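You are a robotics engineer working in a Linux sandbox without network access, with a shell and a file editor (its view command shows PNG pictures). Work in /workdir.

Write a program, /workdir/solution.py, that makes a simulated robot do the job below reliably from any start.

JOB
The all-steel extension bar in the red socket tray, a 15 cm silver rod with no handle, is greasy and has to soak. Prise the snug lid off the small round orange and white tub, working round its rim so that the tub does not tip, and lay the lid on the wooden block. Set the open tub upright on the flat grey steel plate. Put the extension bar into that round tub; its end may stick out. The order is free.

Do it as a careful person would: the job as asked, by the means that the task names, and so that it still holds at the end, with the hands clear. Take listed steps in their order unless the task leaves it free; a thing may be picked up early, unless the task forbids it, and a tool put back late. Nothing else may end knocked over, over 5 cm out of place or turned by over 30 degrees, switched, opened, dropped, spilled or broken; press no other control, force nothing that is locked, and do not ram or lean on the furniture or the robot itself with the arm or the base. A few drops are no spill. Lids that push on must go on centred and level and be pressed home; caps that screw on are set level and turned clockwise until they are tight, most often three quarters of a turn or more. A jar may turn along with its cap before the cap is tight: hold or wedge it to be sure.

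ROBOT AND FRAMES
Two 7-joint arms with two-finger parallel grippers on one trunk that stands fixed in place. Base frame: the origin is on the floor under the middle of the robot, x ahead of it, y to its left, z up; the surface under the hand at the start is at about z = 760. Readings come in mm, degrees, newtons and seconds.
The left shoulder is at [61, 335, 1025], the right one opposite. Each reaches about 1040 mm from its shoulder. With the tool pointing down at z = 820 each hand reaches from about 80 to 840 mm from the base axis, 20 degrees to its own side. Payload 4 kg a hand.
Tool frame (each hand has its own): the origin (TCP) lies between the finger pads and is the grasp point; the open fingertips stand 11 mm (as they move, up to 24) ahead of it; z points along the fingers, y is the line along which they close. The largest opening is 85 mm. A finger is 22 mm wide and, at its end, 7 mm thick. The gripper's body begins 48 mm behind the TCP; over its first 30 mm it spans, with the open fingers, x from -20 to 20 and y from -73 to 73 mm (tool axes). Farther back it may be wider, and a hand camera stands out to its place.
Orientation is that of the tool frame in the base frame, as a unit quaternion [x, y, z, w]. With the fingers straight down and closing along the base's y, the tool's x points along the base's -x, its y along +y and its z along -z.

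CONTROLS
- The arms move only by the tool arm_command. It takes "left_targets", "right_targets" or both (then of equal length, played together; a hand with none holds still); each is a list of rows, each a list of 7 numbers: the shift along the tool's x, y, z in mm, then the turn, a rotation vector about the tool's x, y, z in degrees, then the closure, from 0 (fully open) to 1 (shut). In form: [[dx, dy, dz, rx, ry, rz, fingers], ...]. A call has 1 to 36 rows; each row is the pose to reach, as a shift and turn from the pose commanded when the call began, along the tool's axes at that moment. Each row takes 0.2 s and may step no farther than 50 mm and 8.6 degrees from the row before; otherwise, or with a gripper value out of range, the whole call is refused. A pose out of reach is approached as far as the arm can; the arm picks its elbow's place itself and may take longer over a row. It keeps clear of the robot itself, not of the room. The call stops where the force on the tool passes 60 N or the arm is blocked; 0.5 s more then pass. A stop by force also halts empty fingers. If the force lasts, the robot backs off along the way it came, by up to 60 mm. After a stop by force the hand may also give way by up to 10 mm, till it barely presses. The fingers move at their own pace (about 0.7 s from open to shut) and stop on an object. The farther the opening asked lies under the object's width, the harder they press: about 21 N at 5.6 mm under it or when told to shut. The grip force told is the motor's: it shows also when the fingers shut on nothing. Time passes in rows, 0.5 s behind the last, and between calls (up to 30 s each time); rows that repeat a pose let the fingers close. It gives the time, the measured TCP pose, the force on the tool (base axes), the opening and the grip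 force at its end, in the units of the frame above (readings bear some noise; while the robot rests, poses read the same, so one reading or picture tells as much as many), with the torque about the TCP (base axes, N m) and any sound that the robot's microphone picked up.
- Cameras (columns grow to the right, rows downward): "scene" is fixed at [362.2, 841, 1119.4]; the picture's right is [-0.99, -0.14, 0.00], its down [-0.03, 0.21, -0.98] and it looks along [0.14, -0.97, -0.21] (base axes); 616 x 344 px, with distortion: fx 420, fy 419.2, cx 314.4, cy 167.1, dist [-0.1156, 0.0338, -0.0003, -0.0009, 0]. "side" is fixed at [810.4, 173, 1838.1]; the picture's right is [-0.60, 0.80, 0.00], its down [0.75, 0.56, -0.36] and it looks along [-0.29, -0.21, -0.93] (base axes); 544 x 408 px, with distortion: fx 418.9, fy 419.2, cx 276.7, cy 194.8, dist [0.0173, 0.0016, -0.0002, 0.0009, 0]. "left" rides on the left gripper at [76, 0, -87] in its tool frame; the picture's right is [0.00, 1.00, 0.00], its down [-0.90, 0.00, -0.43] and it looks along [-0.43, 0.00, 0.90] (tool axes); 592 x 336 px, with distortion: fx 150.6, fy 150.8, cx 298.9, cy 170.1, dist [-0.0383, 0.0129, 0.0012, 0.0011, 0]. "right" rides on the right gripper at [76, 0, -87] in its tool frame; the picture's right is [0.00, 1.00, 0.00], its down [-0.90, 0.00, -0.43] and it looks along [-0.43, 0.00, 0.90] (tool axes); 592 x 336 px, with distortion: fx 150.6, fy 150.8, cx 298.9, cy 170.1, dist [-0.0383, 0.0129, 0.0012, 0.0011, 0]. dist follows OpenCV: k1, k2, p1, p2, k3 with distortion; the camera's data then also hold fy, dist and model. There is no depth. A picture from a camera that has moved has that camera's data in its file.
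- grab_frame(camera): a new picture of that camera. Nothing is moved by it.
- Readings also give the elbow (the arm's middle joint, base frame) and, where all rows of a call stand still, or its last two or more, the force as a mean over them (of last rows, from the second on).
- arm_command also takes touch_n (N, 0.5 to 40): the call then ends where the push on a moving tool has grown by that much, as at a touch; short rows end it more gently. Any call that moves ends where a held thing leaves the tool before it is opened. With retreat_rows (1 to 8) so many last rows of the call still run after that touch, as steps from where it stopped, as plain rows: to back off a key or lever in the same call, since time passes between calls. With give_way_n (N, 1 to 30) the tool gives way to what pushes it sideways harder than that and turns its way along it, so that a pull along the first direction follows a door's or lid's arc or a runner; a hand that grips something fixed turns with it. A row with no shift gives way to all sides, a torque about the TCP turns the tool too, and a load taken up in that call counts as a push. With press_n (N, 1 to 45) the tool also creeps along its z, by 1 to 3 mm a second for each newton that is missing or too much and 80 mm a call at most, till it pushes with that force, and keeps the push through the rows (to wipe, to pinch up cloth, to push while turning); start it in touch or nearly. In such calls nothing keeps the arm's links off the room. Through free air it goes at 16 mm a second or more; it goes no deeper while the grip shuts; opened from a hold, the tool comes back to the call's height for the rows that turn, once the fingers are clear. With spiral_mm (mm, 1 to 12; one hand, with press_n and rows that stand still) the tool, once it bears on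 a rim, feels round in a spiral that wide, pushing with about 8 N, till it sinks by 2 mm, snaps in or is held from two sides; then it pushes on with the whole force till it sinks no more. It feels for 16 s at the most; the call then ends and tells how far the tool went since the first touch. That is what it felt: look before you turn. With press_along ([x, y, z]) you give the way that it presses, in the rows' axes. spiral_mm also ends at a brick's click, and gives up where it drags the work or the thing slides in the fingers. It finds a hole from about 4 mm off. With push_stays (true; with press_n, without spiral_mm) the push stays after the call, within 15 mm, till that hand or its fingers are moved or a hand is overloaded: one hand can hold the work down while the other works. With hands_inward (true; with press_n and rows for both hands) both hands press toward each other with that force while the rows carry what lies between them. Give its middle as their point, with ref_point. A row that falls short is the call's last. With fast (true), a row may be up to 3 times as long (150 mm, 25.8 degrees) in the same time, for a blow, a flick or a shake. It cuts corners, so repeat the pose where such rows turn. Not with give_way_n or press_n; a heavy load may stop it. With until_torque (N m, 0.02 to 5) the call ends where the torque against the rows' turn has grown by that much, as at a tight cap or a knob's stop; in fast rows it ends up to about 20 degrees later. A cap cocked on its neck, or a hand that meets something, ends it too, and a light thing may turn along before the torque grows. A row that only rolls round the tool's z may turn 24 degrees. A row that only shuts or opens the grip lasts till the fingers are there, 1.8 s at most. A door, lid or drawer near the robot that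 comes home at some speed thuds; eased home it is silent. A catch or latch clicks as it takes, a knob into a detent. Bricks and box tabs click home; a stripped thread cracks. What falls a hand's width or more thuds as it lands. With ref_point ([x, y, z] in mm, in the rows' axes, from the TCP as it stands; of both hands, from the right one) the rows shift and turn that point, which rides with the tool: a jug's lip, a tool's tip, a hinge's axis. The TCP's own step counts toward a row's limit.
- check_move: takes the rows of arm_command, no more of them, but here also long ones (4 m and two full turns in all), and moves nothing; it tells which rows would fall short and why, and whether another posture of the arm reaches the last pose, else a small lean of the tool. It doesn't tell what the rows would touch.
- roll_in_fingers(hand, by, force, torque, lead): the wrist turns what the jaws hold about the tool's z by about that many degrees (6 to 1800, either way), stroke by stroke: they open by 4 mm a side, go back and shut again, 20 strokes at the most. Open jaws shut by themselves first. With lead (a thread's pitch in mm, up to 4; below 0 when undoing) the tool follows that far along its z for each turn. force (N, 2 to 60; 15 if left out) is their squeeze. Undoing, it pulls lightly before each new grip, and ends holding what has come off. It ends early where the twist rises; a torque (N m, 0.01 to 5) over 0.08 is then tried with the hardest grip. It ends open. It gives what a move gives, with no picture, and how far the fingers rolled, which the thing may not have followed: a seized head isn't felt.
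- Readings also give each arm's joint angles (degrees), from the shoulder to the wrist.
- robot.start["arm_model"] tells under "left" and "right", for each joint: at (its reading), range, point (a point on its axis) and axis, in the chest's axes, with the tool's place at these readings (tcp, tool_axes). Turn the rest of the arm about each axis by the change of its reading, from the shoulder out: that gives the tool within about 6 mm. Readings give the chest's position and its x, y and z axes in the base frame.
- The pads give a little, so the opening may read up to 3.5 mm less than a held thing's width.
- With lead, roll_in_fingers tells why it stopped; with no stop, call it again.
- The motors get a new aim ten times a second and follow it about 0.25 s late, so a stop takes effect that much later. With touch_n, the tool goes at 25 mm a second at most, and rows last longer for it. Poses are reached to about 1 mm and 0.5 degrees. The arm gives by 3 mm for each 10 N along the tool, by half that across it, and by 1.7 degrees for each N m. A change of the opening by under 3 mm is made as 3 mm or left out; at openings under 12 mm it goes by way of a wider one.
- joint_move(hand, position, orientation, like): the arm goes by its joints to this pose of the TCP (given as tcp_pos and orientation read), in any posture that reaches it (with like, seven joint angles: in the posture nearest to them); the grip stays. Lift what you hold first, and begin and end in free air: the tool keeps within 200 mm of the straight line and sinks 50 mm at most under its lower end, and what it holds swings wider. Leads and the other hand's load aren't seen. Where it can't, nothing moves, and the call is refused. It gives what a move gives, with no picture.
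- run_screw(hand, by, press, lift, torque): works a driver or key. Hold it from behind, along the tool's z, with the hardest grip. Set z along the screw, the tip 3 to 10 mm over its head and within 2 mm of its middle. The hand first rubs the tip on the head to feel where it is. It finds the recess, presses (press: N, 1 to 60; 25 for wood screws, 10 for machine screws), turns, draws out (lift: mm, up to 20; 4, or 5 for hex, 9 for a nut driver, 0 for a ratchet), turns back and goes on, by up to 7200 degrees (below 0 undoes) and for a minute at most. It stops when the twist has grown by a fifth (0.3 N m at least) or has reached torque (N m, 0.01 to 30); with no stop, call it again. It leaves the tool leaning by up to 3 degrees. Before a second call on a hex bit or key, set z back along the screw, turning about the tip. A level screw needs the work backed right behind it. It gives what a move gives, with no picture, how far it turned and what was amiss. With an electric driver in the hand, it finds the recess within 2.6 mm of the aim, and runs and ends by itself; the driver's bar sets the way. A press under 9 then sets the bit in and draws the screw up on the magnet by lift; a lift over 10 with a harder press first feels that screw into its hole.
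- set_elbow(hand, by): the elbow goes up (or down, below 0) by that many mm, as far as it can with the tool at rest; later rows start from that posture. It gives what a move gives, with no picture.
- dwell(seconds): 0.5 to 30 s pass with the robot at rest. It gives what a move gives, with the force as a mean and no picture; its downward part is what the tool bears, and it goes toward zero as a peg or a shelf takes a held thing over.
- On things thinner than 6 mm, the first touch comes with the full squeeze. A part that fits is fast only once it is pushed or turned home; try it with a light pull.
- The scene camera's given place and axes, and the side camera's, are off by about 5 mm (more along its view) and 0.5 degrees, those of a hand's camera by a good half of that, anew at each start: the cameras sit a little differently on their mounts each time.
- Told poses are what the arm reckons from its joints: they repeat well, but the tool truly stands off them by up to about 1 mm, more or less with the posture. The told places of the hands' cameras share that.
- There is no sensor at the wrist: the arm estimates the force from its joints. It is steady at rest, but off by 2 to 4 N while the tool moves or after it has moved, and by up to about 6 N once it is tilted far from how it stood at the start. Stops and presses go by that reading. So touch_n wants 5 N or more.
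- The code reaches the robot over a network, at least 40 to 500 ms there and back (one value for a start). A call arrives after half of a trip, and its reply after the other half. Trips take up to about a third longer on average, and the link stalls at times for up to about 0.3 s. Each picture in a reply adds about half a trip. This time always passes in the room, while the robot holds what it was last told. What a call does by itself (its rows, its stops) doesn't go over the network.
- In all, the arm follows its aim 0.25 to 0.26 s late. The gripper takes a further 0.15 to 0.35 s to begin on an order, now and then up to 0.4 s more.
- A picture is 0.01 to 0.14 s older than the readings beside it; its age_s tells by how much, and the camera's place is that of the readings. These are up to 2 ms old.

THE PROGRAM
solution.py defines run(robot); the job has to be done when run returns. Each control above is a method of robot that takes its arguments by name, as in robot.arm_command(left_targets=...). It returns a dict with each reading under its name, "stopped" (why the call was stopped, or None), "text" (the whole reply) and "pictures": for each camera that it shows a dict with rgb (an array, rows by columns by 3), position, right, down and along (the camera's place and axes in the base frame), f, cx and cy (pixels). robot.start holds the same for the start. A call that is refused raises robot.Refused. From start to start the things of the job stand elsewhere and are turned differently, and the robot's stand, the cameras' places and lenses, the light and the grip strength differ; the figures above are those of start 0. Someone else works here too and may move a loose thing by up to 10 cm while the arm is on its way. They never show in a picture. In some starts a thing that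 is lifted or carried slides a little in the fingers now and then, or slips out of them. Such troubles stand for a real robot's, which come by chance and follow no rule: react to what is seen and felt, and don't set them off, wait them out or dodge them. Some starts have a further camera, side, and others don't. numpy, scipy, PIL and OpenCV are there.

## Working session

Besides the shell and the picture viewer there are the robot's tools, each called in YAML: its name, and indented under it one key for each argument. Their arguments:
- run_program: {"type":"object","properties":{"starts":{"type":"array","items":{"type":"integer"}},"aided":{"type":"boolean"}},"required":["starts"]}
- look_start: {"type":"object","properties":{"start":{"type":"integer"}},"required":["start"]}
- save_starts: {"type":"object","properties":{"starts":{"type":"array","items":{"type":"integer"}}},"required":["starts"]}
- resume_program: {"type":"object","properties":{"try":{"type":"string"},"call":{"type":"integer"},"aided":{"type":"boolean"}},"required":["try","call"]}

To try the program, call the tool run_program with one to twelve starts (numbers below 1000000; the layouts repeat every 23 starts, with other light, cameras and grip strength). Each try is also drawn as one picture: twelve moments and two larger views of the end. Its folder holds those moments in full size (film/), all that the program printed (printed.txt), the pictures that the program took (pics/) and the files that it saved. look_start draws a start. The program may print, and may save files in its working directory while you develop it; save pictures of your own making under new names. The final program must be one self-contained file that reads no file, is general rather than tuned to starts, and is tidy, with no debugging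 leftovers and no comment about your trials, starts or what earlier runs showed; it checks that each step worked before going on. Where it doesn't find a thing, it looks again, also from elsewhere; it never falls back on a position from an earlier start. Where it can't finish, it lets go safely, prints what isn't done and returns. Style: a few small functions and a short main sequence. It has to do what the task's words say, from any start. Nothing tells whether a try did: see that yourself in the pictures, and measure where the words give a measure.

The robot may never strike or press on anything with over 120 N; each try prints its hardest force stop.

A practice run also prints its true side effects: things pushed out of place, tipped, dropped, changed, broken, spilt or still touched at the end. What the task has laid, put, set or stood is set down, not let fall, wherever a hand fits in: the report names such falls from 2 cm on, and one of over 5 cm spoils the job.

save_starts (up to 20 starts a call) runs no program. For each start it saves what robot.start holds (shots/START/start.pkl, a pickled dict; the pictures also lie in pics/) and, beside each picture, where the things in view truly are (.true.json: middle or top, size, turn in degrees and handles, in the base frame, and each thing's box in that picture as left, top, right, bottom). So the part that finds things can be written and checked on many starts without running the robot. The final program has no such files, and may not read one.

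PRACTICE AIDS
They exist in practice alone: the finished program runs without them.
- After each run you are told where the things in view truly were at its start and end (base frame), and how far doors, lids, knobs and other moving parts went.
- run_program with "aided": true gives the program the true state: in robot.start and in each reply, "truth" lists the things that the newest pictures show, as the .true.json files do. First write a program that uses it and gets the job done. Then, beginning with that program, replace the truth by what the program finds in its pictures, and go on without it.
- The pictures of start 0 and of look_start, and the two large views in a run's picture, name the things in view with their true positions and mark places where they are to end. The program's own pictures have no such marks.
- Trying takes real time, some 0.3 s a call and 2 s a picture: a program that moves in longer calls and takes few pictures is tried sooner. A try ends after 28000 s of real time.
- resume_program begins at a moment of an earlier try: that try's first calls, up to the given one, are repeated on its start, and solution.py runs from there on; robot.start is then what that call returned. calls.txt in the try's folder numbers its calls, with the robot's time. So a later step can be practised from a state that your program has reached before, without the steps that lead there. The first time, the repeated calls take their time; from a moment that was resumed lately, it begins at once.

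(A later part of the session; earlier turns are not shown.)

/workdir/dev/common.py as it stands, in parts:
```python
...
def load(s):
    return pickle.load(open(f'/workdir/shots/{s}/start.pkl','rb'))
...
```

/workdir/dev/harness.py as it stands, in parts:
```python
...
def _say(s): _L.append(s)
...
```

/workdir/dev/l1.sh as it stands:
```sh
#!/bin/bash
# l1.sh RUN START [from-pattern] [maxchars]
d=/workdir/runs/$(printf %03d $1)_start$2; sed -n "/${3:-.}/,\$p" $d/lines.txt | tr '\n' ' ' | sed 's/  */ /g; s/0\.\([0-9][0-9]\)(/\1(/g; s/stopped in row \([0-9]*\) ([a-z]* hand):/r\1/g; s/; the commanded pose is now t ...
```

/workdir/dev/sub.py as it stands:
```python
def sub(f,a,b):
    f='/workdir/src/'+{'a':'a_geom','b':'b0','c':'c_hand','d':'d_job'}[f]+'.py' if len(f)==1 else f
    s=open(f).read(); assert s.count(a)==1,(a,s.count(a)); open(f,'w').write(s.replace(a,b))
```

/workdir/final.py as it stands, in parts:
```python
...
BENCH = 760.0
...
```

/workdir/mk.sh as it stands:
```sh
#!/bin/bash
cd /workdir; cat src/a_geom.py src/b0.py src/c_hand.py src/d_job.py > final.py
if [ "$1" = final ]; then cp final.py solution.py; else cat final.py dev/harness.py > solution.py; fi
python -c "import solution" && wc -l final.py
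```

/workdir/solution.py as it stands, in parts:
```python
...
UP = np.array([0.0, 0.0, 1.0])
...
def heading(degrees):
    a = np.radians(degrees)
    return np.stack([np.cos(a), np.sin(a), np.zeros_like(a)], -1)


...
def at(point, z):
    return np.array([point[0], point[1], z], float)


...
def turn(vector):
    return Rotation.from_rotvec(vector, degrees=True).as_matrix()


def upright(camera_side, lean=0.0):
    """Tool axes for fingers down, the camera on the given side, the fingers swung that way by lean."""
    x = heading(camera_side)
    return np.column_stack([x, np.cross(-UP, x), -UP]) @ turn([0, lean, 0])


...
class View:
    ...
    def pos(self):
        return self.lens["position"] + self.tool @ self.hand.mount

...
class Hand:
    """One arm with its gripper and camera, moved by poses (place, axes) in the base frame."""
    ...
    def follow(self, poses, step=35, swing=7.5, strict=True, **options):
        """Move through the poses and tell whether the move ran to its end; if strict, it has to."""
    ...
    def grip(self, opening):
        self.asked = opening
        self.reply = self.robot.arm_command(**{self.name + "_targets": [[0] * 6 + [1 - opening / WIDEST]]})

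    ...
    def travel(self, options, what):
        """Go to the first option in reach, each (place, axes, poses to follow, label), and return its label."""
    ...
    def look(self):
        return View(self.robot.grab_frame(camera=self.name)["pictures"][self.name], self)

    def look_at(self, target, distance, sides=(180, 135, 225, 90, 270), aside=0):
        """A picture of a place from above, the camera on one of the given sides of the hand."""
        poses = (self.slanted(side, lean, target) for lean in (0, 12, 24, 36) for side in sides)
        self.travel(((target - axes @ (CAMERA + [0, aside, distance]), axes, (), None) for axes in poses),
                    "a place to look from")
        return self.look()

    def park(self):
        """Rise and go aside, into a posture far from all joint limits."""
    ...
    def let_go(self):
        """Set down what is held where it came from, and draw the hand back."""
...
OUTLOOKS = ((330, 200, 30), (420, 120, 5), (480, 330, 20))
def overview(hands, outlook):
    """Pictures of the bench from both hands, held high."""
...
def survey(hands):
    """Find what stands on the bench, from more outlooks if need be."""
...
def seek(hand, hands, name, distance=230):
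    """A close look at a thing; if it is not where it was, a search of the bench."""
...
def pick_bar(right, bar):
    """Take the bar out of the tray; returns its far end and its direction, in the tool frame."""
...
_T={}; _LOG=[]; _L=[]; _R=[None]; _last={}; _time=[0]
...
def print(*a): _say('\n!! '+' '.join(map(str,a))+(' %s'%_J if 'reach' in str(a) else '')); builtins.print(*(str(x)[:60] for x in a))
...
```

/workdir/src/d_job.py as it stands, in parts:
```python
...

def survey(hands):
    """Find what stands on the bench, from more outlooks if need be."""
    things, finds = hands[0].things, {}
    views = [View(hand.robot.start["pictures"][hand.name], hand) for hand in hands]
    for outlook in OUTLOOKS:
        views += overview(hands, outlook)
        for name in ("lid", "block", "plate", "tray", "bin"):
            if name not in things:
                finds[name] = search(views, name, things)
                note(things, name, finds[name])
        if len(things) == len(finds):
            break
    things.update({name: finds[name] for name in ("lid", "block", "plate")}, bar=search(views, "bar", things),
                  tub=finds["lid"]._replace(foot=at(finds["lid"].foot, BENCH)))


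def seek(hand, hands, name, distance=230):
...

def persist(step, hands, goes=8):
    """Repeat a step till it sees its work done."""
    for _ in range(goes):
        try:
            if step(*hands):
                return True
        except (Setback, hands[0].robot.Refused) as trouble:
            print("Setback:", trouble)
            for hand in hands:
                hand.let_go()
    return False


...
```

```bash
cd /workdir && cat > dev/drop1.py <<'EOF'

def _run(robot):
    things = {}
    hands = left, right = Hand(robot, "left", things), Hand(robot, "right", things)
    survey(hands); left.park()
    rng = np.random.default_rng(int(abs(right.pos[0]*0+things['lid'].foot[0]*100)))
    for _ in range(3):
        try:
            pick_bar(right, seek(right, hands, "bar")); break
        except Setback as e:
            print(e); right.let_go()
    goal = at(things['plate'].foot, right.pos[2]+80)
    s = rng.uniform(.4,.7)
    right.follow([(at(right.pos,goal[2]),right.axes),(at(right.pos+(goal-right.pos)*s,goal[2]),turn(UP*rng.uniform(-15,15))@right.axes)],25,strict=False)
    right.grip(20); right.asked=0; right.reply=robot.dwell(seconds=2); right.grip(0)
    right.let_go()
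    g=things['bar'].foot
    for d in (230,):
        right.look_at(g,d)
    overview(hands,OUTLOOKS[0])
    t=_T['extension bar']; right.grip(28)
    inward = t['yaw'] if heading(t['yaw']) @ (right.shoulder - at(t['centre'],0)) > 0 else t['yaw'] + 180
    right.look_at(np.array(t['centre']),220,(inward,inward+20))
    right.travel([(np.array(t['centre'])+UP*85-heading(inward)*-18,upright(inward,-10),(),0)],'x'); right.look()
EOF
./mk.sh; cat dev/drop1.py >> solution.py
```

```text
872 final.py
```

run_program:
  starts: [0,1,2,3,5,6,7,8,9,11]
  aided: true

```text
start 0: the program ran to its end; ended at 69 s after 44 calls; force stops 0; side effects: none; picture: runs/030_start0/film.png
truly, at the start (base frame, mm): lid middle [497.0, 119.0, 848.0], turned -132.0 degrees; oak bench block middle [675.0, 235.0, 790.0], turned 32.0 degrees; hand cleaner tub middle [497.0, 119.0, 805.0], turned -132.0 degrees; surface plate middle [360.0, -59.0, 777.0], turned -104.0 degrees; extension bar middle [749.0, -226.0, 773.0], turned 135.0 degrees
truly, at the end (base frame, mm): lid middle [497.0, 119.0, 848.0], turned -132.0 degrees; oak bench block middle [675.0, 235.0, 790.0], turned 32.0 degrees; hand cleaner tub middle [497.0, 119.0, 805.0], turned -132.0 degrees; surface plate middle [360.0, -59.0, 777.0], turned -104.0 degrees; extension bar middle [524.0, -133.0, 801.0], turned 147.0 degrees; drive socket middle [627.0, -137.0, 786.0], turned 45.0 degrees; drive socket middle [623.0, -183.0, 786.0], turned 45.0 degrees; drive socket middle [619.0, -230.0, 786.0], turned 45.0 degrees; drive socket middle [691.0, -200.0, 785.0], turned 45.0 degrees; drive socket middle [687.0, -247.0, 785.0], turned 45.0 degrees; drive socket middle [682.0, -294.0,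 784.0], turned 45.0 degrees; socket tray middle [735.0, -212.0, 782.0], turned 45.0 degrees; drive socket middle [754.0, -264.0, 784.0], turned 45.0 degrees; nut driver middle [792.0, -184.0, 779.0], turned 133.0 degrees; drive socket middle [750.0, -311.0, 784.0], turned 45.0 degrees; drive socket middle [746.0, -357.0, 783.0], turned 45.0 degrees

start 1: the program ran to its end; ended at 64 s after 44 calls; force stops 0; side effects: none; picture: runs/030_start1/film.png
truly, at the start (base frame, mm): lid middle [507.0, 168.0, 848.0], turned 62.0 degrees; oak bench block middle [706.0, 387.0, 790.0], turned 53.0 degrees; hand cleaner tub middle [507.0, 168.0, 805.0], turned 62.0 degrees; surface plate middle [329.0, -12.0, 777.0], turned -117.0 degrees; extension bar middle [750.0, -226.0, 773.0], turned 135.0 degrees; drive socket middle [627.0, -136.0, 786.0], turned 45.0 degrees; drive socket middle [623.0, -183.0, 786.0], turned 45.0 degrees; drive socket middle [619.0, -230.0, 786.0], turned 45.0 degrees; drive socket middle [691.0, -200.0, 785.0], turned 45.0 degrees; drive socket middle [687.0, -247.0, 785.0], turned 45.0 degrees; drive socket middle [682.0, -293.0, 784.0], turned 45.0 degrees; socket tray middle [735.0, -212.0, 782.0], turned 45.0 degrees
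truly, at the end (base frame, mm): lid middle [507.0, 168.0, 848.0], turned 62.0 degrees; oak bench block middle [706.0, 387.0, 790.0], turned 53.0 degrees; hand cleaner tub middle [507.0, 168.0, 805.0], turned 62.0 degrees; surface plate middle [329.0, -12.0, 777.0], turned -117.0 degrees; extension bar middle [536.0, -120.0, 801.0], turned 138.0 degrees; drive socket middle [627.0, -136.0, 786.0], turned 45.0 degrees; drive socket middle [623.0, -183.0, 786.0], turned 45.0 degrees; drive socket middle [619.0, -230.0, 786.0], turned 45.0 degrees; drive socket middle [690.0, -201.0, 785.0], turned 45.0 degrees; drive socket middle [687.0, -247.0, 785.0], turned 45.0 degrees; socket tray middle [735.0, -212.0, 782.0], turned 45.0 degrees; drive socket middle [682.0, -293.0, 784.0], turned 45.0 degrees; nut driver middle [792.0, -184.0, 779.0], turned 133.0 degrees; drive socket middle [754.0, -264.0, 784.0], turned 45.0 degrees; drive socket middle [750.0, -310.0, 784.0], turned 45.0 degrees; drive socket middle [746.0, -357.0, 783.0], turned 45.0 degrees

start 2: the program ran to its end; ended at 69 s after 44 calls; force stops 0; side effects: none; picture: runs/030_start2/film.png
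truly, at the start (base frame, mm): lid middle [304.0, -48.0, 848.0], turned 106.0 degrees; oak bench block middle [320.0, 288.0, 790.0], turned 28.0 degrees; hand cleaner tub middle [304.0, -48.0, 805.0], turned 106.0 degrees; surface plate middle [333.0, -267.0, 777.0], turned -86.0 degrees; extension bar middle [790.0, -130.0, 773.0], turned -180.0 degrees; castor wheel middle [610.0, 220.0, 816.0], turned 89.0 degrees; drive socket middle [640.0, -153.0, 786.0], turned 90.0 degrees; grey tub middle [760.0, 220.0, 840.0], turned 90.0 degrees
truly, at the end (base frame, mm): lid middle [304.0, -48.0, 848.0], turned 106.0 degrees; oak bench block middle [320.0, 288.0, 790.0], turned 28.0 degrees; hand cleaner tub middle [304.0, -48.0, 805.0], turned 106.0 degrees; surface plate middle [333.0, -267.0, 777.0], turned -86.0 degrees; extension bar middle [574.0, -155.0, 793.0], turned -144.0 degrees; drive socket middle [640.0, -152.0, 786.0], turned 90.0 degrees; drive socket middle [671.0, -189.0, 786.0], turned 89.0 degrees; drive socket middle [700.0, -225.0, 786.0], turned 90.0 degrees; drive socket middle [730.0, -153.0, 785.0], turned 90.0 degrees; drive socket middle [760.0, -189.0, 785.0], turned 90.0 degrees; socket tray middle [770.0, -130.0, 782.0], turned 90.0 degrees; drive socket middle [790.0, -225.0, 784.0], turned 90.0 degrees; nut driver middle [790.0, -70.0, 779.0], turned 178.0 degrees; drive socket middle [820.0, -153.0, 784.0], turned 90.0 degrees; drive socket middle [850.0, -189.0, 784.0], turned 90.0 degrees; drive socket middle [880.0, -225.0, 783.0], turned 90.0 degrees

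start 3: the program ran to its end; ended at 89 s after 44 calls; force stops 0; side effects: none; picture: runs/030_start3/film.png
truly, at the start (base frame, mm): lid middle [610.0, 249.0, 848.0], turned -146.0 degrees; oak bench block middle [704.0, 399.0, 790.0], turned 52.0 degrees; hand cleaner tub middle [610.0, 249.0, 805.0], turned -146.0 degrees; surface plate middle [335.0, -6.0, 777.0], turned -11.0 degrees; extension bar middle [749.0, -226.0, 773.0], turned 135.0 degrees; drive socket middle [627.0, -137.0, 786.0], turned 45.0 degrees; drive socket middle [623.0, -183.0, 786.0], turned 45.0 degrees; drive socket middle [619.0, -230.0, 786.0], turned 45.0 degrees; drive socket middle [691.0, -200.0, 785.0], turned 45.0 degrees; drive socket middle [687.0, -247.0, 785.0], turned 45.0 degrees
truly, at the end (base frame, mm): lid middle [610.0, 249.0, 848.0], turned -146.0 degrees; oak bench block middle [704.0, 399.0, 790.0], turned 52.0 degrees; hand cleaner tub middle [610.0, 249.0, 805.0], turned -146.0 degrees; surface plate middle [335.0, -6.0, 777.0], turned -11.0 degrees; extension bar middle [555.0, -149.0, 815.0], turned 161.0 degrees; drive socket middle [627.0, -137.0, 786.0], turned 45.0 degrees; drive socket middle [623.0, -183.0, 786.0], turned 45.0 degrees; drive socket middle [619.0, -230.0, 786.0], turned 45.0 degrees; drive socket middle [690.0, -201.0, 785.0], turned 45.0 degrees; drive socket middle [687.0, -247.0, 785.0], turned 45.0 degrees; drive socket middle [682.0, -294.0, 784.0], turned 45.0 degrees; socket tray middle [735.0, -212.0, 782.0], turned 45.0 degrees; drive socket middle [754.0, -264.0, 784.0], turned 45.0 degrees; nut driver middle [792.0, -184.0, 779.0], turned 133.0 degrees; drive socket middle [750.0, -311.0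, 784.0], turned 45.0 degrees; drive socket middle [746.0, -357.0, 783.0], turned 45.0 degrees

start 5: the program ran to its end; ended at 97 s after 61 calls; force stops 0; side effects: none; picture: runs/030_start5/film.png
truly, at the start (base frame, mm): lid middle [624.0, 148.0, 848.0], turned 67.0 degrees; oak bench block middle [727.0, 346.0, 790.0], turned -28.0 degrees; hand cleaner tub middle [624.0, 148.0, 805.0], turned 67.0 degrees; surface plate middle [344.0, -66.0, 777.0], turned -134.0 degrees; extension bar middle [749.0, -297.0, 773.0], turned 135.0 degrees; drive socket middle [627.0, -207.0, 786.0], turned 45.0 degrees; drive socket middle [623.0, -254.0, 786.0], turned 45.0 degrees; drive socket middle [619.0, -301.0, 786.0], turned 45.0 degrees
truly, at the end (base frame, mm): lid middle [624.0, 148.0, 848.0], turned 67.0 degrees; oak bench block middle [727.0, 346.0, 790.0], turned -28.0 degrees; hand cleaner tub middle [624.0, 148.0, 805.0], turned 67.0 degrees; surface plate middle [344.0, -66.0, 777.0], turned -134.0 degrees; extension bar middle [826.0, -343.0, 773.0], turned 144.0 degrees; drive socket middle [754.0, -335.0, 784.0], turned 45.0 degrees; drive socket middle [818.0, -398.0, 783.0], turned 45.0 degrees; drive socket middle [750.0, -381.0, 784.0], turned 45.0 degrees; nut driver middle [792.0, -255.0, 779.0], turned 133.0 degrees; socket tray middle [735.0, -283.0, 782.0], turned 45.0 degrees; drive socket middle [814.0, -445.0, 782.0], turned 45.0 degrees; drive socket middle [746.0, -428.0, 783.0], turned 45.0 degrees; drive socket middle [687.0, -318.0, 785.0], turned 45.0 degrees; drive socket middle [682.0, -364.0, 784.0], turned 45.0 degrees; drive socket middle [691.0, -271.0, 785.0], turned 45.0 degrees; drive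 socket middle [810.0, -492.0, 782.0], turned 45.0 degrees
the bar was missed

start 6: the program ran to its end; ended at 81 s after 44 calls; force stops 0; side effects: none; picture: runs/030_start6/film.png
truly, at the start (base frame, mm): lid middle [520.0, 147.0, 848.0], turned 62.0 degrees; oak bench block middle [682.0, 254.0, 790.0], turned -23.0 degrees; hand cleaner tub middle [520.0, 147.0, 805.0], turned 62.0 degrees; surface plate middle [359.0, 52.0, 777.0], turned -134.0 degrees; extension bar middle [785.0, -191.0, 773.0], turned 135.0 degrees; drive socket middle [663.0, -101.0, 786.0], turned 45.0 degrees; drive socket middle [658.0, -148.0, 786.0], turned 45.0 degrees; drive socket middle [654.0, -195.0, 786.0], turned 45.0 degrees; drive socket middle [726.0, -165.0, 785.0], turned 45.0 degrees; drive socket middle [722.0, -212.0, 785.0], turned 45.0 degrees; drive socket middle [718.0, -258.0, 784.0], turned 45.0 degrees
truly, at the end (base frame, mm): lid middle [520.0, 147.0, 848.0], turned 62.0 degrees; oak bench block middle [682.0, 254.0, 790.0], turned -23.0 degrees; hand cleaner tub middle [520.0, 147.0, 805.0], turned 62.0 degrees; surface plate middle [359.0, 52.0, 777.0], turned -134.0 degrees; extension bar middle [506.0, -49.0, 793.0], turned 166.0 degrees; drive socket middle [663.0, -101.0, 786.0], turned 45.0 degrees; drive socket middle [658.0, -148.0, 786.0], turned 45.0 degrees; drive socket middle [654.0, -195.0, 786.0], turned 45.0 degrees; drive socket middle [726.0, -165.0, 785.0], turned 45.0 degrees; drive socket middle [722.0, -212.0, 785.0], turned 45.0 degrees; drive socket middle [718.0, -258.0, 784.0], turned 45.0 degrees; socket tray middle [771.0, -177.0, 782.0], turned 45.0 degrees; nut driver middle [827.0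, -149.0, 779.0], turned 133.0 degrees; drive socket middle [790.0, -229.0, 784.0], turned 45.0 degrees; drive socket middle [786.0, -275.0, 784.0], turned 45.0 degrees; drive socket middle [781.0, -322.0, 783.0], turned 45.0 degrees

start 7: the program ran to its end; ended at 81 s after 47 calls; force stops 0; side effects: none; picture: runs/030_start7/film.png
truly, at the start (base frame, mm): lid middle [523.0, 237.0, 848.0], turned 112.0 degrees; oak bench block middle [758.0, 300.0, 790.0], turned 48.0 degrees; hand cleaner tub middle [523.0, 237.0, 805.0], turned 112.0 degrees; surface plate middle [438.0, 38.0, 777.0], turned -30.0 degrees; extension bar middle [749.0, -226.0, 773.0], turned 135.0 degrees; drive socket middle [627.0, -137.0, 786.0], turned 45.0 degrees; drive socket middle [623.0, -183.0, 786.0], turned 45.0 degrees; drive socket middle [619.0, -230.0, 786.0], turned 45.0 degrees; drive socket middle [691.0, -200.0, 785.0], turned 45.0 degrees
truly, at the end (base frame, mm): lid middle [523.0, 237.0, 848.0], turned 112.0 degrees; oak bench block middle [758.0, 300.0, 790.0], turned 48.0 degrees; hand cleaner tub middle [523.0, 237.0, 805.0], turned 112.0 degrees; surface plate middle [438.0, 38.0, 777.0], turned -30.0 degrees; extension bar middle [576.0, -67.0, 803.0], turned 120.0 degrees; drive socket middle [627.0, -137.0, 786.0], turned 45.0 degrees; drive socket middle [623.0, -183.0, 786.0], turned 45.0 degrees; drive socket middle [619.0, -230.0, 786.0], turned 45.0 degrees; drive socket middle [690.0, -201.0, 785.0], turned 45.0 degrees; drive socket middle [687.0, -247.0, 785.0], turned 45.0 degrees; socket tray middle [735.0, -212.0, 782.0], turned 45.0 degrees; nut driver middle [792.0, -184.0, 779.0], turned 133.0 degrees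; drive socket middle [682.0, -294.0, 784.0], turned 45.0 degrees; drive socket middle [754.0, -264.0, 784.0], turned 45.0 degrees; drive socket middle [750.0, -311.0, 784.0], turned 45.0 degrees; castor wheel middle [870.0, 148.0, 816.0], turned 44.0 degrees

start 8: the program ran to its end; ended at 69 s after 44 calls; force stops 0; side effects: none; picture: runs/030_start8/film.png
truly, at the start (base frame, mm): lid middle [534.0, 131.0, 848.0], turned 67.0 degrees; oak bench block middle [665.0, 348.0, 790.0], turned -6.0 degrees; hand cleaner tub middle [534.0, 131.0, 805.0], turned 67.0 degrees; surface plate middle [352.0, 20.0, 777.0], turned -145.0 degrees; extension bar middle [785.0, -191.0, 773.0], turned 135.0 degrees; drive socket middle [658.0, -148.0, 786.0], turned 45.0 degrees; drive socket middle [654.0, -195.0, 786.0], turned 45.0 degrees; drive socket middle [663.0, -101.0, 786.0], turned 45.0 degrees; drive socket middle [726.0, -165.0, 785.0], turned 45.0 degrees; drive socket middle [722.0, -212.0, 785.0], turned 45.0 degrees; drive socket middle [718.0, -258.0, 784.0], turned 45.0 degrees
truly, at the end (base frame, mm): lid middle [534.0, 131.0, 848.0], turned 67.0 degrees; oak bench block middle [665.0, 348.0, 790.0], turned -6.0 degrees; hand cleaner tub middle [534.0, 131.0, 805.0], turned 67.0 degrees; surface plate middle [352.0, 20.0, 777.0], turned -145.0 degrees; extension bar middle [605.0, -111.0, 771.0], turned 166.0 degrees; drive socket middle [664.0, -98.0, 786.0], turned 46.0 degrees; drive socket middle [658.0, -151.0, 786.0], turned 45.0 degrees; drive socket middle [654.0, -195.0, 786.0], turned 45.0 degrees; drive socket middle [726.0, -165.0, 785.0], turned 45.0 degrees; drive socket middle [722.0, -212.0,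 785.0], turned 45.0 degrees; drive socket middle [718.0, -258.0, 784.0], turned 45.0 degrees; socket tray middle [771.0, -177.0, 782.0], turned 45.0 degrees; drive socket middle [790.0, -229.0, 784.0], turned 45.0 degrees; nut driver middle [827.0, -149.0, 779.0], turned 133.0 degrees; drive socket middle [786.0, -275.0, 784.0], turned 45.0 degrees; drive socket middle [781.0, -322.0, 783.0], turned 45.0 degrees

start 9: the program ran to its end; ended at 72 s after 45 calls; force stops 0; side effects: none; picture: runs/030_start9/film.png
truly, at the start (base frame, mm): lid middle [545.0, 200.0, 848.0], turned 155.0 degrees; oak bench block middle [692.0, 302.0, 790.0], turned -24.0 degrees; hand cleaner tub middle [545.0, 200.0, 805.0], turned 155.0 degrees; surface plate middle [344.0, 1.0, 777.0], turned -173.0 degrees; extension bar middle [749.0, -226.0, 773.0], turned 135.0 degrees; drive socket middle [627.0, -137.0, 786.0], turned 45.0 degrees; drive socket middle [623.0, -183.0, 786.0], turned 45.0 degrees; drive socket middle [619.0, -230.0, 786.0], turned 45.0 degrees; drive socket middle [691.0, -200.0, 785.0], turned 45.0 degrees; drive socket middle [687.0, -247.0, 785.0], turned 45.0 degrees
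truly, at the end (base frame, mm): lid middle [545.0, 200.0, 848.0], turned 155.0 degrees; oak bench block middle [692.0, 302.0, 790.0], turned -24.0 degrees; hand cleaner tub middle [545.0, 200.0, 805.0], turned 155.0 degrees; surface plate middle [344.0, 1.0, 777.0], turned -173.0 degrees; extension bar middle [589.0, -119.0, 770.0], turned 93.0 degrees; drive socket middle [627.0, -137.0, 786.0], turned 45.0 degrees; drive socket middle [623.0, -183.0, 786.0], turned 45.0 degrees; drive socket middle [619.0, -230.0, 786.0], turned 45.0 degrees; drive socket middle [688.0, -203.0, 785.0], turned 45.0 degrees; drive socket middle [687.0, -247.0, 785.0], turned 45.0 degrees; socket tray middle [735.0, -212.0, 782.0], turned 45.0 degrees; drive socket middle [682.0, -294.0, 784.0], turned 45.0 degrees; nut driver middle [792.0, -184.0, 779.0], turned 133.0 degrees; drive socket middle [753.0, -265.0, 784.0], turned 45.0 degrees; drive socket middle [750.0, -311.0, 784.0], turned 45.0 degrees; drive socket middle [746.0, -357.0, 783.0], turned 45.0 degrees

start 11: the program ran to its end; ended at 73 s after 47 calls; force stops 0; side effects: none; picture: runs/030_start11/film.png
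truly, at the start (base frame, mm): lid middle [462.0, 74.0, 848.0], turned 42.0 degrees; oak bench block middle [689.0, 361.0, 790.0], turned 118.0 degrees; hand cleaner tub middle [462.0, 74.0, 805.0], turned 42.0 degrees; surface plate middle [351.0, -119.0, 777.0], turned 135.0 degrees; extension bar middle [714.0, -262.0, 773.0], turned 135.0 degrees
truly, at the end (base frame, mm): lid middle [462.0, 74.0, 848.0], turned 42.0 degrees; oak bench block middle [689.0, 361.0, 790.0], turned 118.0 degrees; hand cleaner tub middle [462.0, 74.0, 805.0], turned 42.0 degrees; surface plate middle [351.0, -119.0, 777.0], turned 135.0 degrees; extension bar middle [489.0, -187.0, 794.0], turned 135.0 degrees; drive socket middle [592.0, -172.0, 786.0], turned 45.0 degrees; drive socket middle [588.0, -218.0, 786.0], turned 45.0 degrees; drive socket middle [583.0, -265.0, 786.0], turned 45.0 degrees; drive socket middle [655.0, -236.0, 785.0], turned 45.0 degrees; drive socket middle [651.0, -282.0, 785.0], turned 45.0 degrees; drive socket middle [647.0, -329.0, 784.0], turned 45.0 degrees; socket tray middle [700.0, -247.0, 782.0], turned 45.0 degrees; drive socket middle [719.0, -299.0, 784.0], turned 45.0 degrees; nut driver middle [757.0, -219.0, 779.0], turned 133.0 degrees; drive socket middle [715.0, -346.0, 784.0], turned 45.0 degrees; drive socket middle [711.0, -392.0, 783.0], turned 45.0 degrees
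```

```bash
cd /workdir && dev/l1.sh 30 5 . 1500; cat dev/l2.py | head -30; for s in 0 1 2 3 6 7 8 9 11; do python - <<EOF
import pickle
L=pickle.load(open('runs/030_start$s/log2.pkl','rb')); print($s,len(L),L[-1]['T']['extension bar']['tilt'],end=' | ')
EOF
done
```

```text
lid3:87(-3,-3^83) block3:89(-3,-3) plate3:62(2,3) tray3:81(-2,5) bin3:77(2,6) bar3:51(1,-6) bar4:83(4,-4) <pick_bar #11 23s> bar5:77(6,0) bar6:86(6,0) {bar 821,-347,773 t0} !! the bar was missed bar7:88(3,-4) bar8:89(5,-4) <pick_bar #27 44s> bar9:88(7,-2) bar10:75(-4,-2) {bar 823,-345,773 t4} overhang 63 {bar 823,-346,841 t4} overhang 63 op 17.9 [2, 78, 28, 2, -13, 85, -44] {bar 822,-346,861 t4} {bar 826,-343,773 t0} calls 61 checks 14 
import sys; sys.path.insert(0,'/workdir/dev')
from common import *
# l2.py cols scale crop run:idx,idx ...
cols,scale,crop=int(sys.argv[1]),float(sys.argv[2]),sys.argv[3]; ims=[]
for a in sys.argv[4:]:
    r,_,ks=a.partition(':'); log=pickle.load(open(rundir(r)+'/log2.pkl','rb'))
    for k in ks.split(','):
      for k in ([int(k)] if k.lstrip('-').isdigit() else [i for i,e in enumerate(log) if k in e['tag']]):
        e=log[k]; im=e['pic']['rgb']
        if crop!='-': c=list(map(int,crop.split(','))); im=im[c[1]:c[3],c[0]:c[2]]
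        ims.append(label(cv2.resize(im,None,fx=scale,fy=scale,interpolation=cv2.INTER_CUBIC if scale>1 else cv2.INTER_AREA),f"{r}.{k} {e['tag'][-24:]}"))
montage(ims,cols,'/workdir/v/a.png')
0 14 23 | 1 14 31 | 2 14 153 | 3 14 67 | 6 14 102 | 7 15 36 | 8 14 101 | 9 14 169 | 11 15 153 | 
```

```bash
cd /workdir && python dev/l2.py 3 1 90,20,510,300 30_0:-2 30_1:-2 30_2:-2 30_3:-2 30_6:-2 30_7:-2 30_8:-2 30_9:-2 30_11:-2
```

```text
(no output)
```

View /workdir/v/a.png

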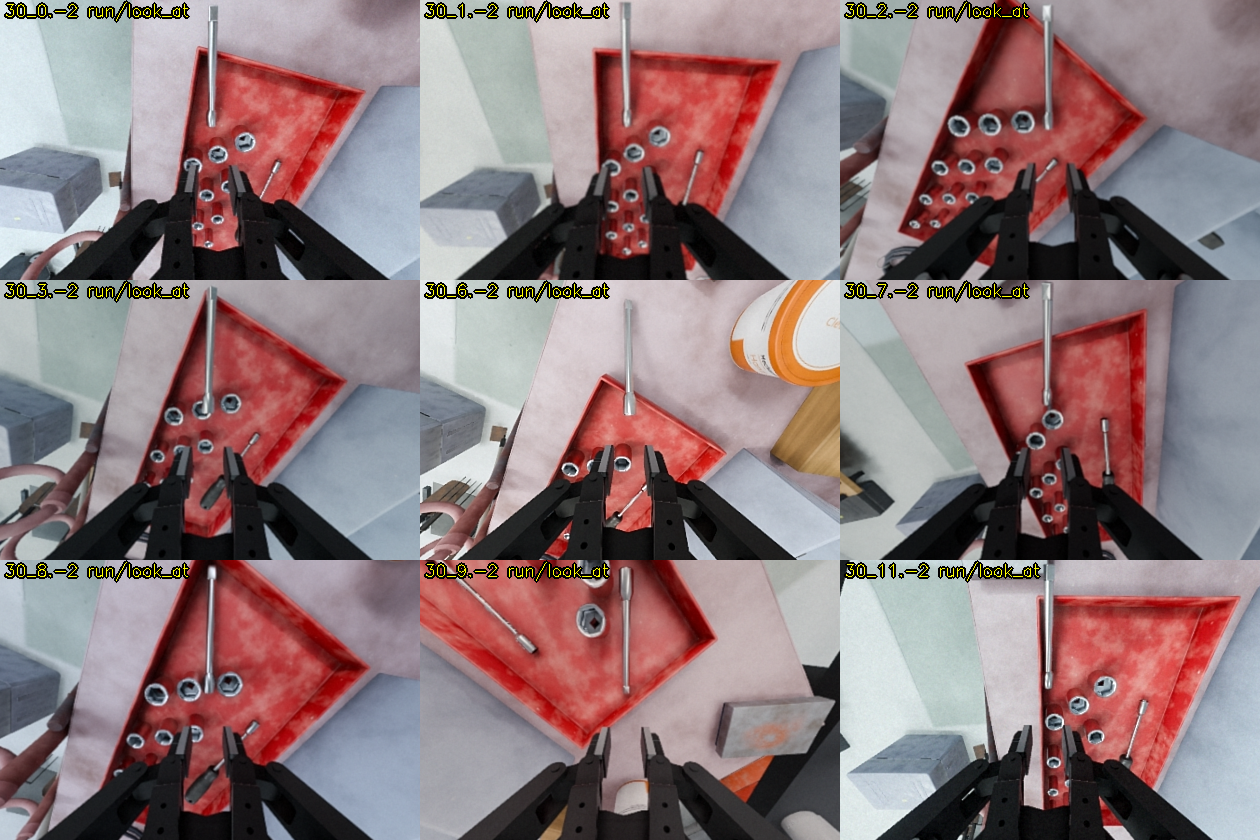

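```bash
cd /workdir && ls runs | wc -l; grep -l 'held thing left' runs/*/lines.txt runs/*/printed.txt 2>/dev/null | cut -d/ -f2 | sort -u | while read d; do f=runs/$d/lines.txt; [ -f $f ] || f=runs/$d/printed.txt; echo -n "$d: "; grep 'held thing left' $f | grep -v '^!!' | sed -E 's/^(<[a-z_]* #[0-9]+)[^>]*>.*\[stop#([0-9]+) stopped in row ([0-9]+).*/\1 at \2 r\3/' | cut -c1-70 | tr '\n' ';'; echo; done; grep -h 'lost what\|slipped' runs/*/lines.txt | cut -c1-100 | sort | uniq -c
```

```text
114
020_start4: <set_tub #108 at 110 r5;<dip_bar #172 at 174 r5;
022_start28: <pick_bar #123 at 134 r8;
022_start46: <set_tub #98 at 100 r5;<set_tub #118 at 120 r6;<pick_bar #185 at 196 r8;
026_start46: <set_tub #96 at 98 r8;
027_start46: <pick_bar #119 at 130 r7;
028_start28: <set_tub #100 at 102 r11;<set_tub #120 at 125 r8;
028_start34: <set_tub #113 at 118 r5;<pick_bar #165 at 176 r5;
028_start4: <set_tub #99 at 104 r8;<dip_bar #152 at 154 r6;
029_start34: <pick_bar #125 at 136 r5;
029_start4: <set_tub #99 at 101 r5;<set_tub #119 at 121 r4;
029_start74: <set_tub #98 at 100 r6;
```

```bash
cd /workdir && cat > /tmp/e2.py <<'EOF'
import sys; sys.path.insert(0,'dev')
from sub import sub
sub('d','''def survey(hands):
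    """Find what stands on the bench, from more outlooks if need be."""
    things, finds = hands[0].things, {}
''','''def survey(*hands):
    """Find what stands on the bench, from more outlooks if need be; doubtful finds get a close look later."""
    things, finds = hands[0].things, {}
    things.clear()
''')
sub('d','''                  tub=finds["lid"]._replace(foot=at(finds["lid"].foot, BENCH)))
''','''                  tub=finds["lid"]._replace(foot=at(finds["lid"].foot, BENCH)))
    return True
''')
s=open('src/d_job.py').read()
s=s[:s.index('def persist')]+'''def withdraw(*hands):
    for hand in hands:
        hand.park()
    return True


def persist(step, hands, goes=8):
    """Repeat a step, each time with free hands, till it sees its work done."""
    for _ in range(goes):
        try:
            for hand in hands:
                hand.let_go()
            if step(*hands):
                return True
        except (Setback, hands[0].robot.Refused) as trouble:
            print("Setback:", trouble)
    return False


def run(robot):
    things = {}
    hands = Hand(robot, "left", things), Hand(robot, "right", things)
    steps = [(survey, "find the things"), (lid_to_block, "lay the lid on the block"),
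             (tub_to_plate, "set the tub on the plate"), (bar_to_tub, "put the bar into the tub")]
    while steps and persist(steps[0][0], hands):
        steps.pop(0)
    persist(withdraw, hands)
    print("Not done: " + ", ".join(goal for _, goal in steps) if steps else "Done.")
'''
open('src/d_job.py','w').write(s)
EOF
python /tmp/e2.py; cat >> dev/harness.py <<'EOF'
_fo=Hand.follow
def _follow(s,poses,*a,**k):
    try: ok=False; ok=_fo(s,poses,*a,**k); return ok
    finally:
        if not ok and not s.reply.get('stopped'): _say('[short#%d %s %s]'%(_R[0].n,(s.pos-poses[-1][0]).round(),s.reply['text'][:100].replace('\n',' ')))
Hand.follow=_follow
EOF
./mk.sh; awk 'length>120 {print FILENAME": "FNR": "length}' src/*.py
```

```text
879 final.py
src/d_job.py: 258: 123
src/d_job.py: 326: 124
src/d_job.py: 339: 124
src/d_job.py: 361: 125
```

run_program:
  starts: [12,13,14,15,16,17,18,19,20,21,22]
  aided: false

```text
start 12: the program ran to its end; ended at 315 s after 199 calls; force stops 0; side effects: none; picture: runs/031_start12/film.png
truly, at the start (base frame, mm): lid middle [486.0, 100.0, 848.0], turned -39.0 degrees; oak bench block middle [665.0, 241.0, 790.0], turned -11.0 degrees; hand cleaner tub middle [486.0, 100.0, 805.0], turned -39.0 degrees; surface plate middle [376.0, -48.0, 777.0], turned 110.0 degrees; extension bar middle [785.0, -262.0, 773.0], turned 135.0 degrees
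truly, at the end (base frame, mm): lid middle [670.0, 238.0, 825.0], turned 1.0 degrees; oak bench block middle [665.0, 241.0, 790.0], turned -11.0 degrees; hand cleaner tub middle [379.0, -50.0, 839.0], turned -38.0 degrees; surface plate middle [376.0, -48.0, 777.0], turned 110.0 degrees; extension bar middle [364.0, -23.0, 864.0], turned 117.0 degrees
Setback: the bar was missed
Setback: the right hand was stopped (stopped in row 6 (right hand): t
Done.

start 13: the program ran to its end; ended at 313 s after 147 calls; force stops 0; side effects: none; picture: runs/031_start13/film.png
truly, at the start (base frame, mm): lid middle [501.0, 117.0, 848.0], turned 166.0 degrees; oak bench block middle [641.0, 249.0, 790.0], turned 8.0 degrees; hand cleaner tub middle [501.0, 117.0, 805.0], turned 166.0 degrees; surface plate middle [419.0, -18.0, 777.0], turned -33.0 degrees; extension bar middle [749.0, -226.0, 773.0], turned 135.0 degrees; drive socket middle [627.0, -137.0, 786.0], turned 45.0 degrees; drive socket middle [623.0, -183.0, 786.0], turned 45.0 degrees; drive socket middle [619.0, -230.0, 786.0], turned 45.0 degrees; drive socket middle [691.0, -200.0, 785.0], turned 45.0 degrees; drive socket middle [687.0, -247.0, 785.0], turned 45.0 degrees; drive socket middle [682.0, -294.0, 784.0], turned 45.0 degrees; socket tray middle [735.0, -212.0, 782.0], turned 45.0 degrees
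truly, at the end (base frame, mm): lid middle [639.0, 253.0, 825.0], turned -144.0 degrees; oak bench block middle [641.0, 249.0, 790.0], turned 8.0 degrees; hand cleaner tub middle [419.0, -21.0, 839.0], turned 168.0 degrees; surface plate middle [419.0, -18.0, 777.0], turned -33.0 degrees; extension bar middle [404.0, 1.0, 863.0], turned 120.0 degrees
Done.

start 14: the program ran to its end; ended at 281 s after 152 calls; force stops 0; side effects: none; picture: runs/031_start14/film.png
truly, at the start (base frame, mm): lid middle [644.0, 213.0, 848.0], turned 92.0 degrees; oak bench block middle [788.0, 324.0, 790.0], turned -177.0 degrees; hand cleaner tub middle [644.0, 213.0, 805.0], turned 92.0 degrees; surface plate middle [435.0, -83.0, 777.0], turned -34.0 degrees; extension bar middle [785.0, -262.0, 773.0], turned 135.0 degrees
truly, at the end (base frame, mm): lid middle [787.0, 322.0, 825.0], turned 133.0 degrees; oak bench block middle [788.0, 324.0, 790.0], turned -177.0 degrees; hand cleaner tub middle [435.0, -85.0, 839.0], turned 92.0 degrees; surface plate middle [435.0, -83.0, 777.0], turned -34.0 degrees; extension bar middle [421.0, -65.0, 862.0], turned 120.0 degrees
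Done.

start 15: the program ran to its end; ended at 242 s after 147 calls; force stops 0; side effects: none; picture: runs/031_start15/film.png
truly, at the start (base frame, mm): lid middle [521.0, 98.0, 848.0], turned -124.0 degrees; oak bench block middle [691.0, 392.0, 790.0], turned -36.0 degrees; hand cleaner tub middle [521.0, 98.0, 805.0], turned -124.0 degrees; surface plate middle [385.0, -54.0, 777.0], turned 78.0 degrees; extension bar middle [749.0, -226.0, 773.0], turned 135.0 degrees
truly, at the end (base frame, mm): lid middle [690.0, 394.0, 825.0], turned -74.0 degrees; oak bench block middle [691.0, 392.0, 790.0], turned -36.0 degrees; hand cleaner tub middle [384.0, -53.0, 839.0], turned -122.0 degrees; surface plate middle [385.0, -54.0, 777.0], turned 78.0 degrees; extension bar middle [368.0, -30.0, 864.0], turned 120.0 degrees
Done.

start 16: the program ran to its end; ended at 258 s after 149 calls; force stops 0; side effects: none; picture: runs/031_start16/film.png
truly, at the start (base frame, mm): lid middle [584.0, 202.0, 848.0], turned -164.0 degrees; oak bench block middle [791.0, 453.0, 790.0], turned -34.0 degrees; hand cleaner tub middle [584.0, 202.0, 805.0], turned -164.0 degrees; surface plate middle [409.0, 36.0, 777.0], turned -14.0 degrees; extension bar middle [785.0, -191.0, 773.0], turned 135.0 degrees; drive socket middle [663.0, -101.0, 786.0], turned 45.0 degrees; drive socket middle [658.0, -148.0, 786.0], turned 45.0 degrees; drive socket middle [654.0, -195.0, 786.0], turned 45.0 degrees
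truly, at the end (base frame, mm): lid middle [789.0, 454.0, 825.0], turned -112.0 degrees; oak bench block middle [791.0, 453.0, 790.0], turned -34.0 degrees; hand cleaner tub middle [407.0, 36.0, 839.0], turned -166.0 degrees; surface plate middle [409.0, 36.0, 777.0], turned -14.0 degrees; extension bar middle [394.0, 60.0, 864.0], turned 120.0 degrees
Done.

start 17: the program ran to its end; ended at 249 s after 148 calls; force stops 0; side effects: none; picture: runs/031_start17/film.png
truly, at the start (base frame, mm): lid middle [537.0, 151.0, 848.0], turned -40.0 degrees; oak bench block middle [757.0, 407.0, 790.0], turned -90.0 degrees; hand cleaner tub middle [537.0, 151.0, 805.0], turned -40.0 degrees; surface plate middle [358.0, -18.0, 777.0], turned 123.0 degrees; extension bar middle [749.0, -226.0, 773.0], turned 135.0 degrees
truly, at the end (base frame, mm): lid middle [756.0, 409.0, 825.0], turned -2.0 degrees; oak bench block middle [757.0, 407.0, 790.0], turned -90.0 degrees; hand cleaner tub middle [357.0, -15.0, 839.0], turned -41.0 degrees; surface plate middle [359.0, -18.0, 777.0], turned 123.0 degrees; extension bar middle [344.0, 10.0, 864.0], turned 119.0 degrees
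Done.

start 18: the program ran to its end; ended at 264 s after 164 calls; force stops 0; side effects: none; picture: runs/031_start18/film.png
truly, at the start (base frame, mm): lid middle [316.0, -9.0, 848.0], turned 147.0 degrees; oak bench block middle [406.0, 289.0, 790.0], turned -25.0 degrees; hand cleaner tub middle [316.0, -9.0, 805.0], turned 147.0 degrees; surface plate middle [404.0, -296.0, 777.0], turned 88.0 degrees; extension bar middle [790.0, -130.0, 773.0], turned 180.0 degrees; castor wheel middle [610.0, 220.0, 816.0], turned 89.0 degrees; drive socket middle [640.0, -153.0, 786.0], turned 90.0 degrees; grey tub middle [760.0, 220.0, 840.0], turned 90.0 degrees; drive socket middle [670.0, -189.0, 786.0], turned 90.0 degrees; pipe elbow middle [760.0, 220.0, 789.0], turned 91.0 degrees; drive socket middle [700.0, -225.0, 786.0], turned 90.0 degrees
truly, at the end (base frame, mm): lid middle [407.0, 291.0, 825.0], turned -174.0 degrees; oak bench block middle [406.0, 289.0, 790.0], turned -25.0 degrees; hand cleaner tub middle [404.0, -297.0, 839.0], turned 146.0 degrees; surface plate middle [404.0, -296.0, 777.0], turned 88.0 degrees; extension bar middle [390.0, -276.0, 862.0], turned 120.0 degrees
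Setback: the right hand was stopped (stopped in row 5 (right hand): t
Done.

start 19: the program ran to its end; ended at 311 s after 152 calls; force stops 0; side effects: none; picture: runs/031_start19/film.png
truly, at the start (base frame, mm): lid middle [436.0, 140.0, 848.0], turned -56.0 degrees; oak bench block middle [672.0, 365.0, 790.0], turned -29.0 degrees; hand cleaner tub middle [436.0, 140.0, 805.0], turned -56.0 degrees; surface plate middle [289.0, -23.0, 777.0], turned -3.0 degrees; extension bar middle [714.0, -262.0, 773.0], turned 135.0 degrees; drive socket middle [592.0, -172.0, 786.0], turned 45.0 degrees; drive socket middle [588.0, -219.0, 786.0], turned 45.0 degrees; drive socket middle [583.0, -265.0, 786.0], turned 45.0 degrees; drive socket middle [655.0, -236.0, 785.0], turned 45.0 degrees; drive socket middle [651.0, -282.0, 785.0], turned 45.0 degrees
truly, at the end (base frame, mm): lid middle [669.0, 365.0, 825.0], turned -6.0 degrees; oak bench block middle [672.0, 365.0, 790.0], turned -29.0 degrees; hand cleaner tub middle [287.0, -26.0, 839.0], turned -58.0 degrees; surface plate middle [289.0, -23.0, 777.0], turned -3.0 degrees; extension bar middle [273.0, -4.0, 863.0], turned 120.0 degrees
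Done.

start 20: the program ran to its end; ended at 278 s after 167 calls; force stops 0; side effects: none; picture: runs/031_start20/film.png
truly, at the start (base frame, mm): lid middle [513.0, 77.0, 848.0], turned 166.0 degrees; oak bench block middle [763.0, 375.0, 790.0], turned -48.0 degrees; hand cleaner tub middle [513.0, 77.0, 805.0], turned 166.0 degrees; surface plate middle [321.0, -48.0, 777.0], turned -47.0 degrees; extension bar middle [749.0, -297.0, 773.0], turned 135.0 degrees; drive socket middle [627.0, -207.0, 786.0], turned 45.0 degrees; drive socket middle [623.0, -254.0, 786.0], turned 45.0 degrees; drive socket middle [619.0, -301.0, 786.0], turned 45.0 degrees
truly, at the end (base frame, mm): lid middle [763.0, 375.0, 825.0], turned -147.0 degrees; oak bench block middle [763.0, 375.0, 790.0], turned -48.0 degrees; hand cleaner tub middle [320.0, -49.0, 839.0], turned 162.0 degrees; surface plate middle [321.0, -48.0, 777.0], turned -47.0 degrees; extension bar middle [305.0, -24.0, 865.0], turned 118.0 degrees
Setback: the right hand was stopped (stopped in row 5 (right hand): t
Done.

start 21: the program ran to its end; ended at 751 s after 531 calls; force stops 0; side effects: none; picture: runs/031_start21/film.png
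truly, at the start (base frame, mm): lid middle [523.0, 179.0, 848.0], turned -113.0 degrees; oak bench block middle [663.0, 319.0, 790.0], turned -39.0 degrees; hand cleaner tub middle [523.0, 179.0, 805.0], turned -113.0 degrees; surface plate middle [451.0, -14.0, 777.0], turned 90.0 degrees; extension bar middle [785.0, -191.0, 773.0], turned 135.0 degrees; drive socket middle [658.0, -148.0, 786.0], turned 45.0 degrees; drive socket middle [663.0, -101.0, 786.0], turned 45.0 degrees; drive socket middle [654.0, -195.0, 786.0], turned 45.0 degrees; drive socket middle [726.0, -165.0, 785.0], turned 45.0 degrees; drive socket middle [722.0, -212.0, 785.0], turned 45.0 degrees; drive socket middle [718.0, -258.0, 784.0], turned 45.0 degrees
truly, at the end (base frame, mm): lid middle [660.0, 324.0, 825.0], turned -92.0 degrees; oak bench block middle [663.0, 319.0, 790.0], turned -39.0 degrees; hand cleaner tub middle [453.0, -14.0, 839.0], turned -113.0 degrees; surface plate middle [451.0, -14.0, 777.0], turned 90.0 degrees; extension bar middle [402.0, 74.0, 835.0], turned -74.0 degrees
Setback: the bar was missed
Setback: the bar is not to be found
Setback: the bar is not to be found
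Setback: the bar is not to be found
Setback: the bar is not to be found
Setback: the bar is not to be found
Setback: the bar is not to be found
Not done: put the bar into the tub

start 22: the program ran to its end; ended at 266 s after 168 calls; force stops 0; side effects: none; picture: runs/031_start22/film.png
truly, at the start (base frame, mm): lid middle [546.0, 202.0, 848.0], turned -46.0 degrees; oak bench block middle [817.0, 313.0, 790.0], turned 149.0 degrees; hand cleaner tub middle [546.0, 202.0, 805.0], turned -46.0 degrees; surface plate middle [352.0, -78.0, 777.0], turned -14.0 degrees; extension bar middle [749.0, -297.0, 773.0], turned 135.0 degrees; drive socket middle [627.0, -207.0, 786.0], turned 45.0 degrees; drive socket middle [623.0, -254.0, 786.0], turned 45.0 degrees; drive socket middle [619.0, -301.0, 786.0], turned 45.0 degrees; drive socket middle [691.0, -271.0, 785.0], turned 45.0 degrees
truly, at the end (base frame, mm): lid middle [816.0, 312.0, 825.0], turned 6.0 degrees; oak bench block middle [817.0, 313.0, 790.0], turned 149.0 degrees; hand cleaner tub middle [353.0, -82.0, 839.0], turned -46.0 degrees; surface plate middle [352.0, -78.0, 777.0], turned -14.0 degrees; extension bar middle [337.0, -58.0, 865.0], turned 120.0 degrees
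Setback: the right hand was stopped (stopped in row 5 (right hand): t
Done.
```

```bash
cd /workdir && dev/l1.sh 31 21 '^<bar_to_tub' 2200; for s in 12 18 20 22; do echo "== $s"; grep -E 'held thing|missed' runs/031_start$s/lines.txt | grep -v '^!!.*stopped' | cut -c1-260; done
```

```text
<bar_to_tub #115 210s> tub24:94(@451,-13^34) bar26:77(@786,-191) <pick_bar #124 224s> bar27:76(@787,-192) bar28:82(@790,-196) !! Setback: the bar was missed <bar_to_tub #134 237s> tub29:95(@451,-12^34) bar31:86(@834,-218) bar32:85(@832,-217) <pick_bar #144 247s> bar33:86(@834,-218) bar34:83(@837,-222) overhang 71 overhang -5 op 11.2 [13, 69, -11, 22, 18, 82, 122] <dip_bar #156 261s> tub37:94(@451,-13^34) <bar_to_tub #164 277s> tub38:95(@451,-13^34) bar40:47(@850,-178) bar41:49(@862,-176) bar42:47(@851,-182) bar44:47(@863,-185) bar45:49(@861,-175) bar46:49(@861,-175) bar47:49(@861,-175) bar49:50(@849,-165) bar50:49(@862,-176) bar51:49(@861,-175) bar52:49(@861,-175) bar54:45(@866,-191) bar55:49(@861,-174) bar56:49(@863,-176) bar57:49(@862,-176) !! Setback: the bar is not to be found <bar_to_tub #223 351s> tub58:95(@451,-13^34) bar60:47(@851,-178) bar61:49(@863,-176) bar62:48(@851,-182) bar64:45(@863,-185) bar65:49(@862,-175) bar66:50(@861,-175) bar67:50(@862,-175) bar69:48(@768,-85) bar70:55(@858,-187) bar71:48(@852,-181) bar72:48(@863,-176) bar74:45(@863,-188) bar75:48(@852,-182) bar76:48(@861,-175) bar77:49(@860,-174) !! Setback: the bar is not to be found <bar_to_tub #283 425s> tub78:95(@451,-13^34) bar80:47(@851,-178) bar81:48(@862,-175) bar82:49(@861,-176) bar84:47(@863,-185) bar85:50(@860,-174) bar86:50(@861,-175) bar87:50(@862,-176) bar89:48(@852,-167) bar90:50(@862,-177) bar91:50(@862,-176) bar92:50(@861,-175) bar94:44(@863,-187) bar95:48(@850,-180) bar96:49(@862,-175) bar97:50(@861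,-175) !! Setback: the bar is not to be found <bar_to_tub #343 500s> tub98:95(@451,-13^34) bar100:47(@851,-178) bar101:49(@862,-176) bar102:50(@861,-175) bar104:47(@863,-185) bar105:50(@861,-175) bar106:50(@862,-176) bar107:49(@861,-175) bar109:51(@848,-163) bar110:47(@853,-183) bar111:49(@862,-175) bar112:49(@851,-182) bar114:45(@863,-188) bar115:48(@852,-181) bar116:49(@862,-175) bar117:49(@861,-175) !! Setback: the bar is not to be found <bar_to_tub #403 574s> tub118:95(@451,-13^34) bar120:47(@851,-179) bar121:49(@862,-176) bar122:49(@861,-175) bar124:45(@865,-187) bar125:50(@861,-175) bar126:49(@861,-176) bar127:47(@854,-182) [short#438 [ 32. 21. -31.] time_s: 623.8 left_tcp
== 12
!! Setback: the bar was missed 
<dip_bar #160 262s> [stop#162 stopped in row 6 (right hand): the held thing left the tool;] 
== 18
<pick_bar #118 202s> bar27:0.78(@797,-129) bar28:0.82(@800,-130) overhang 77 [stop#129 stopped in row 5 (right hand): the held thing left the tool;] 
== 20
<pick_bar #121 213s> bar27:0.79(@751,-299) bar28:0.82(@755,-303) overhang 73 [stop#132 stopped in row 5 (right hand): the held thing left the tool;] 
== 22
<pick_bar #121 201s> bar27:0.74(@753,-299) bar28:0.83(@757,-303) overhang 75 [stop#132 stopped in row 5 (right hand): the held thing left the tool;] 
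```

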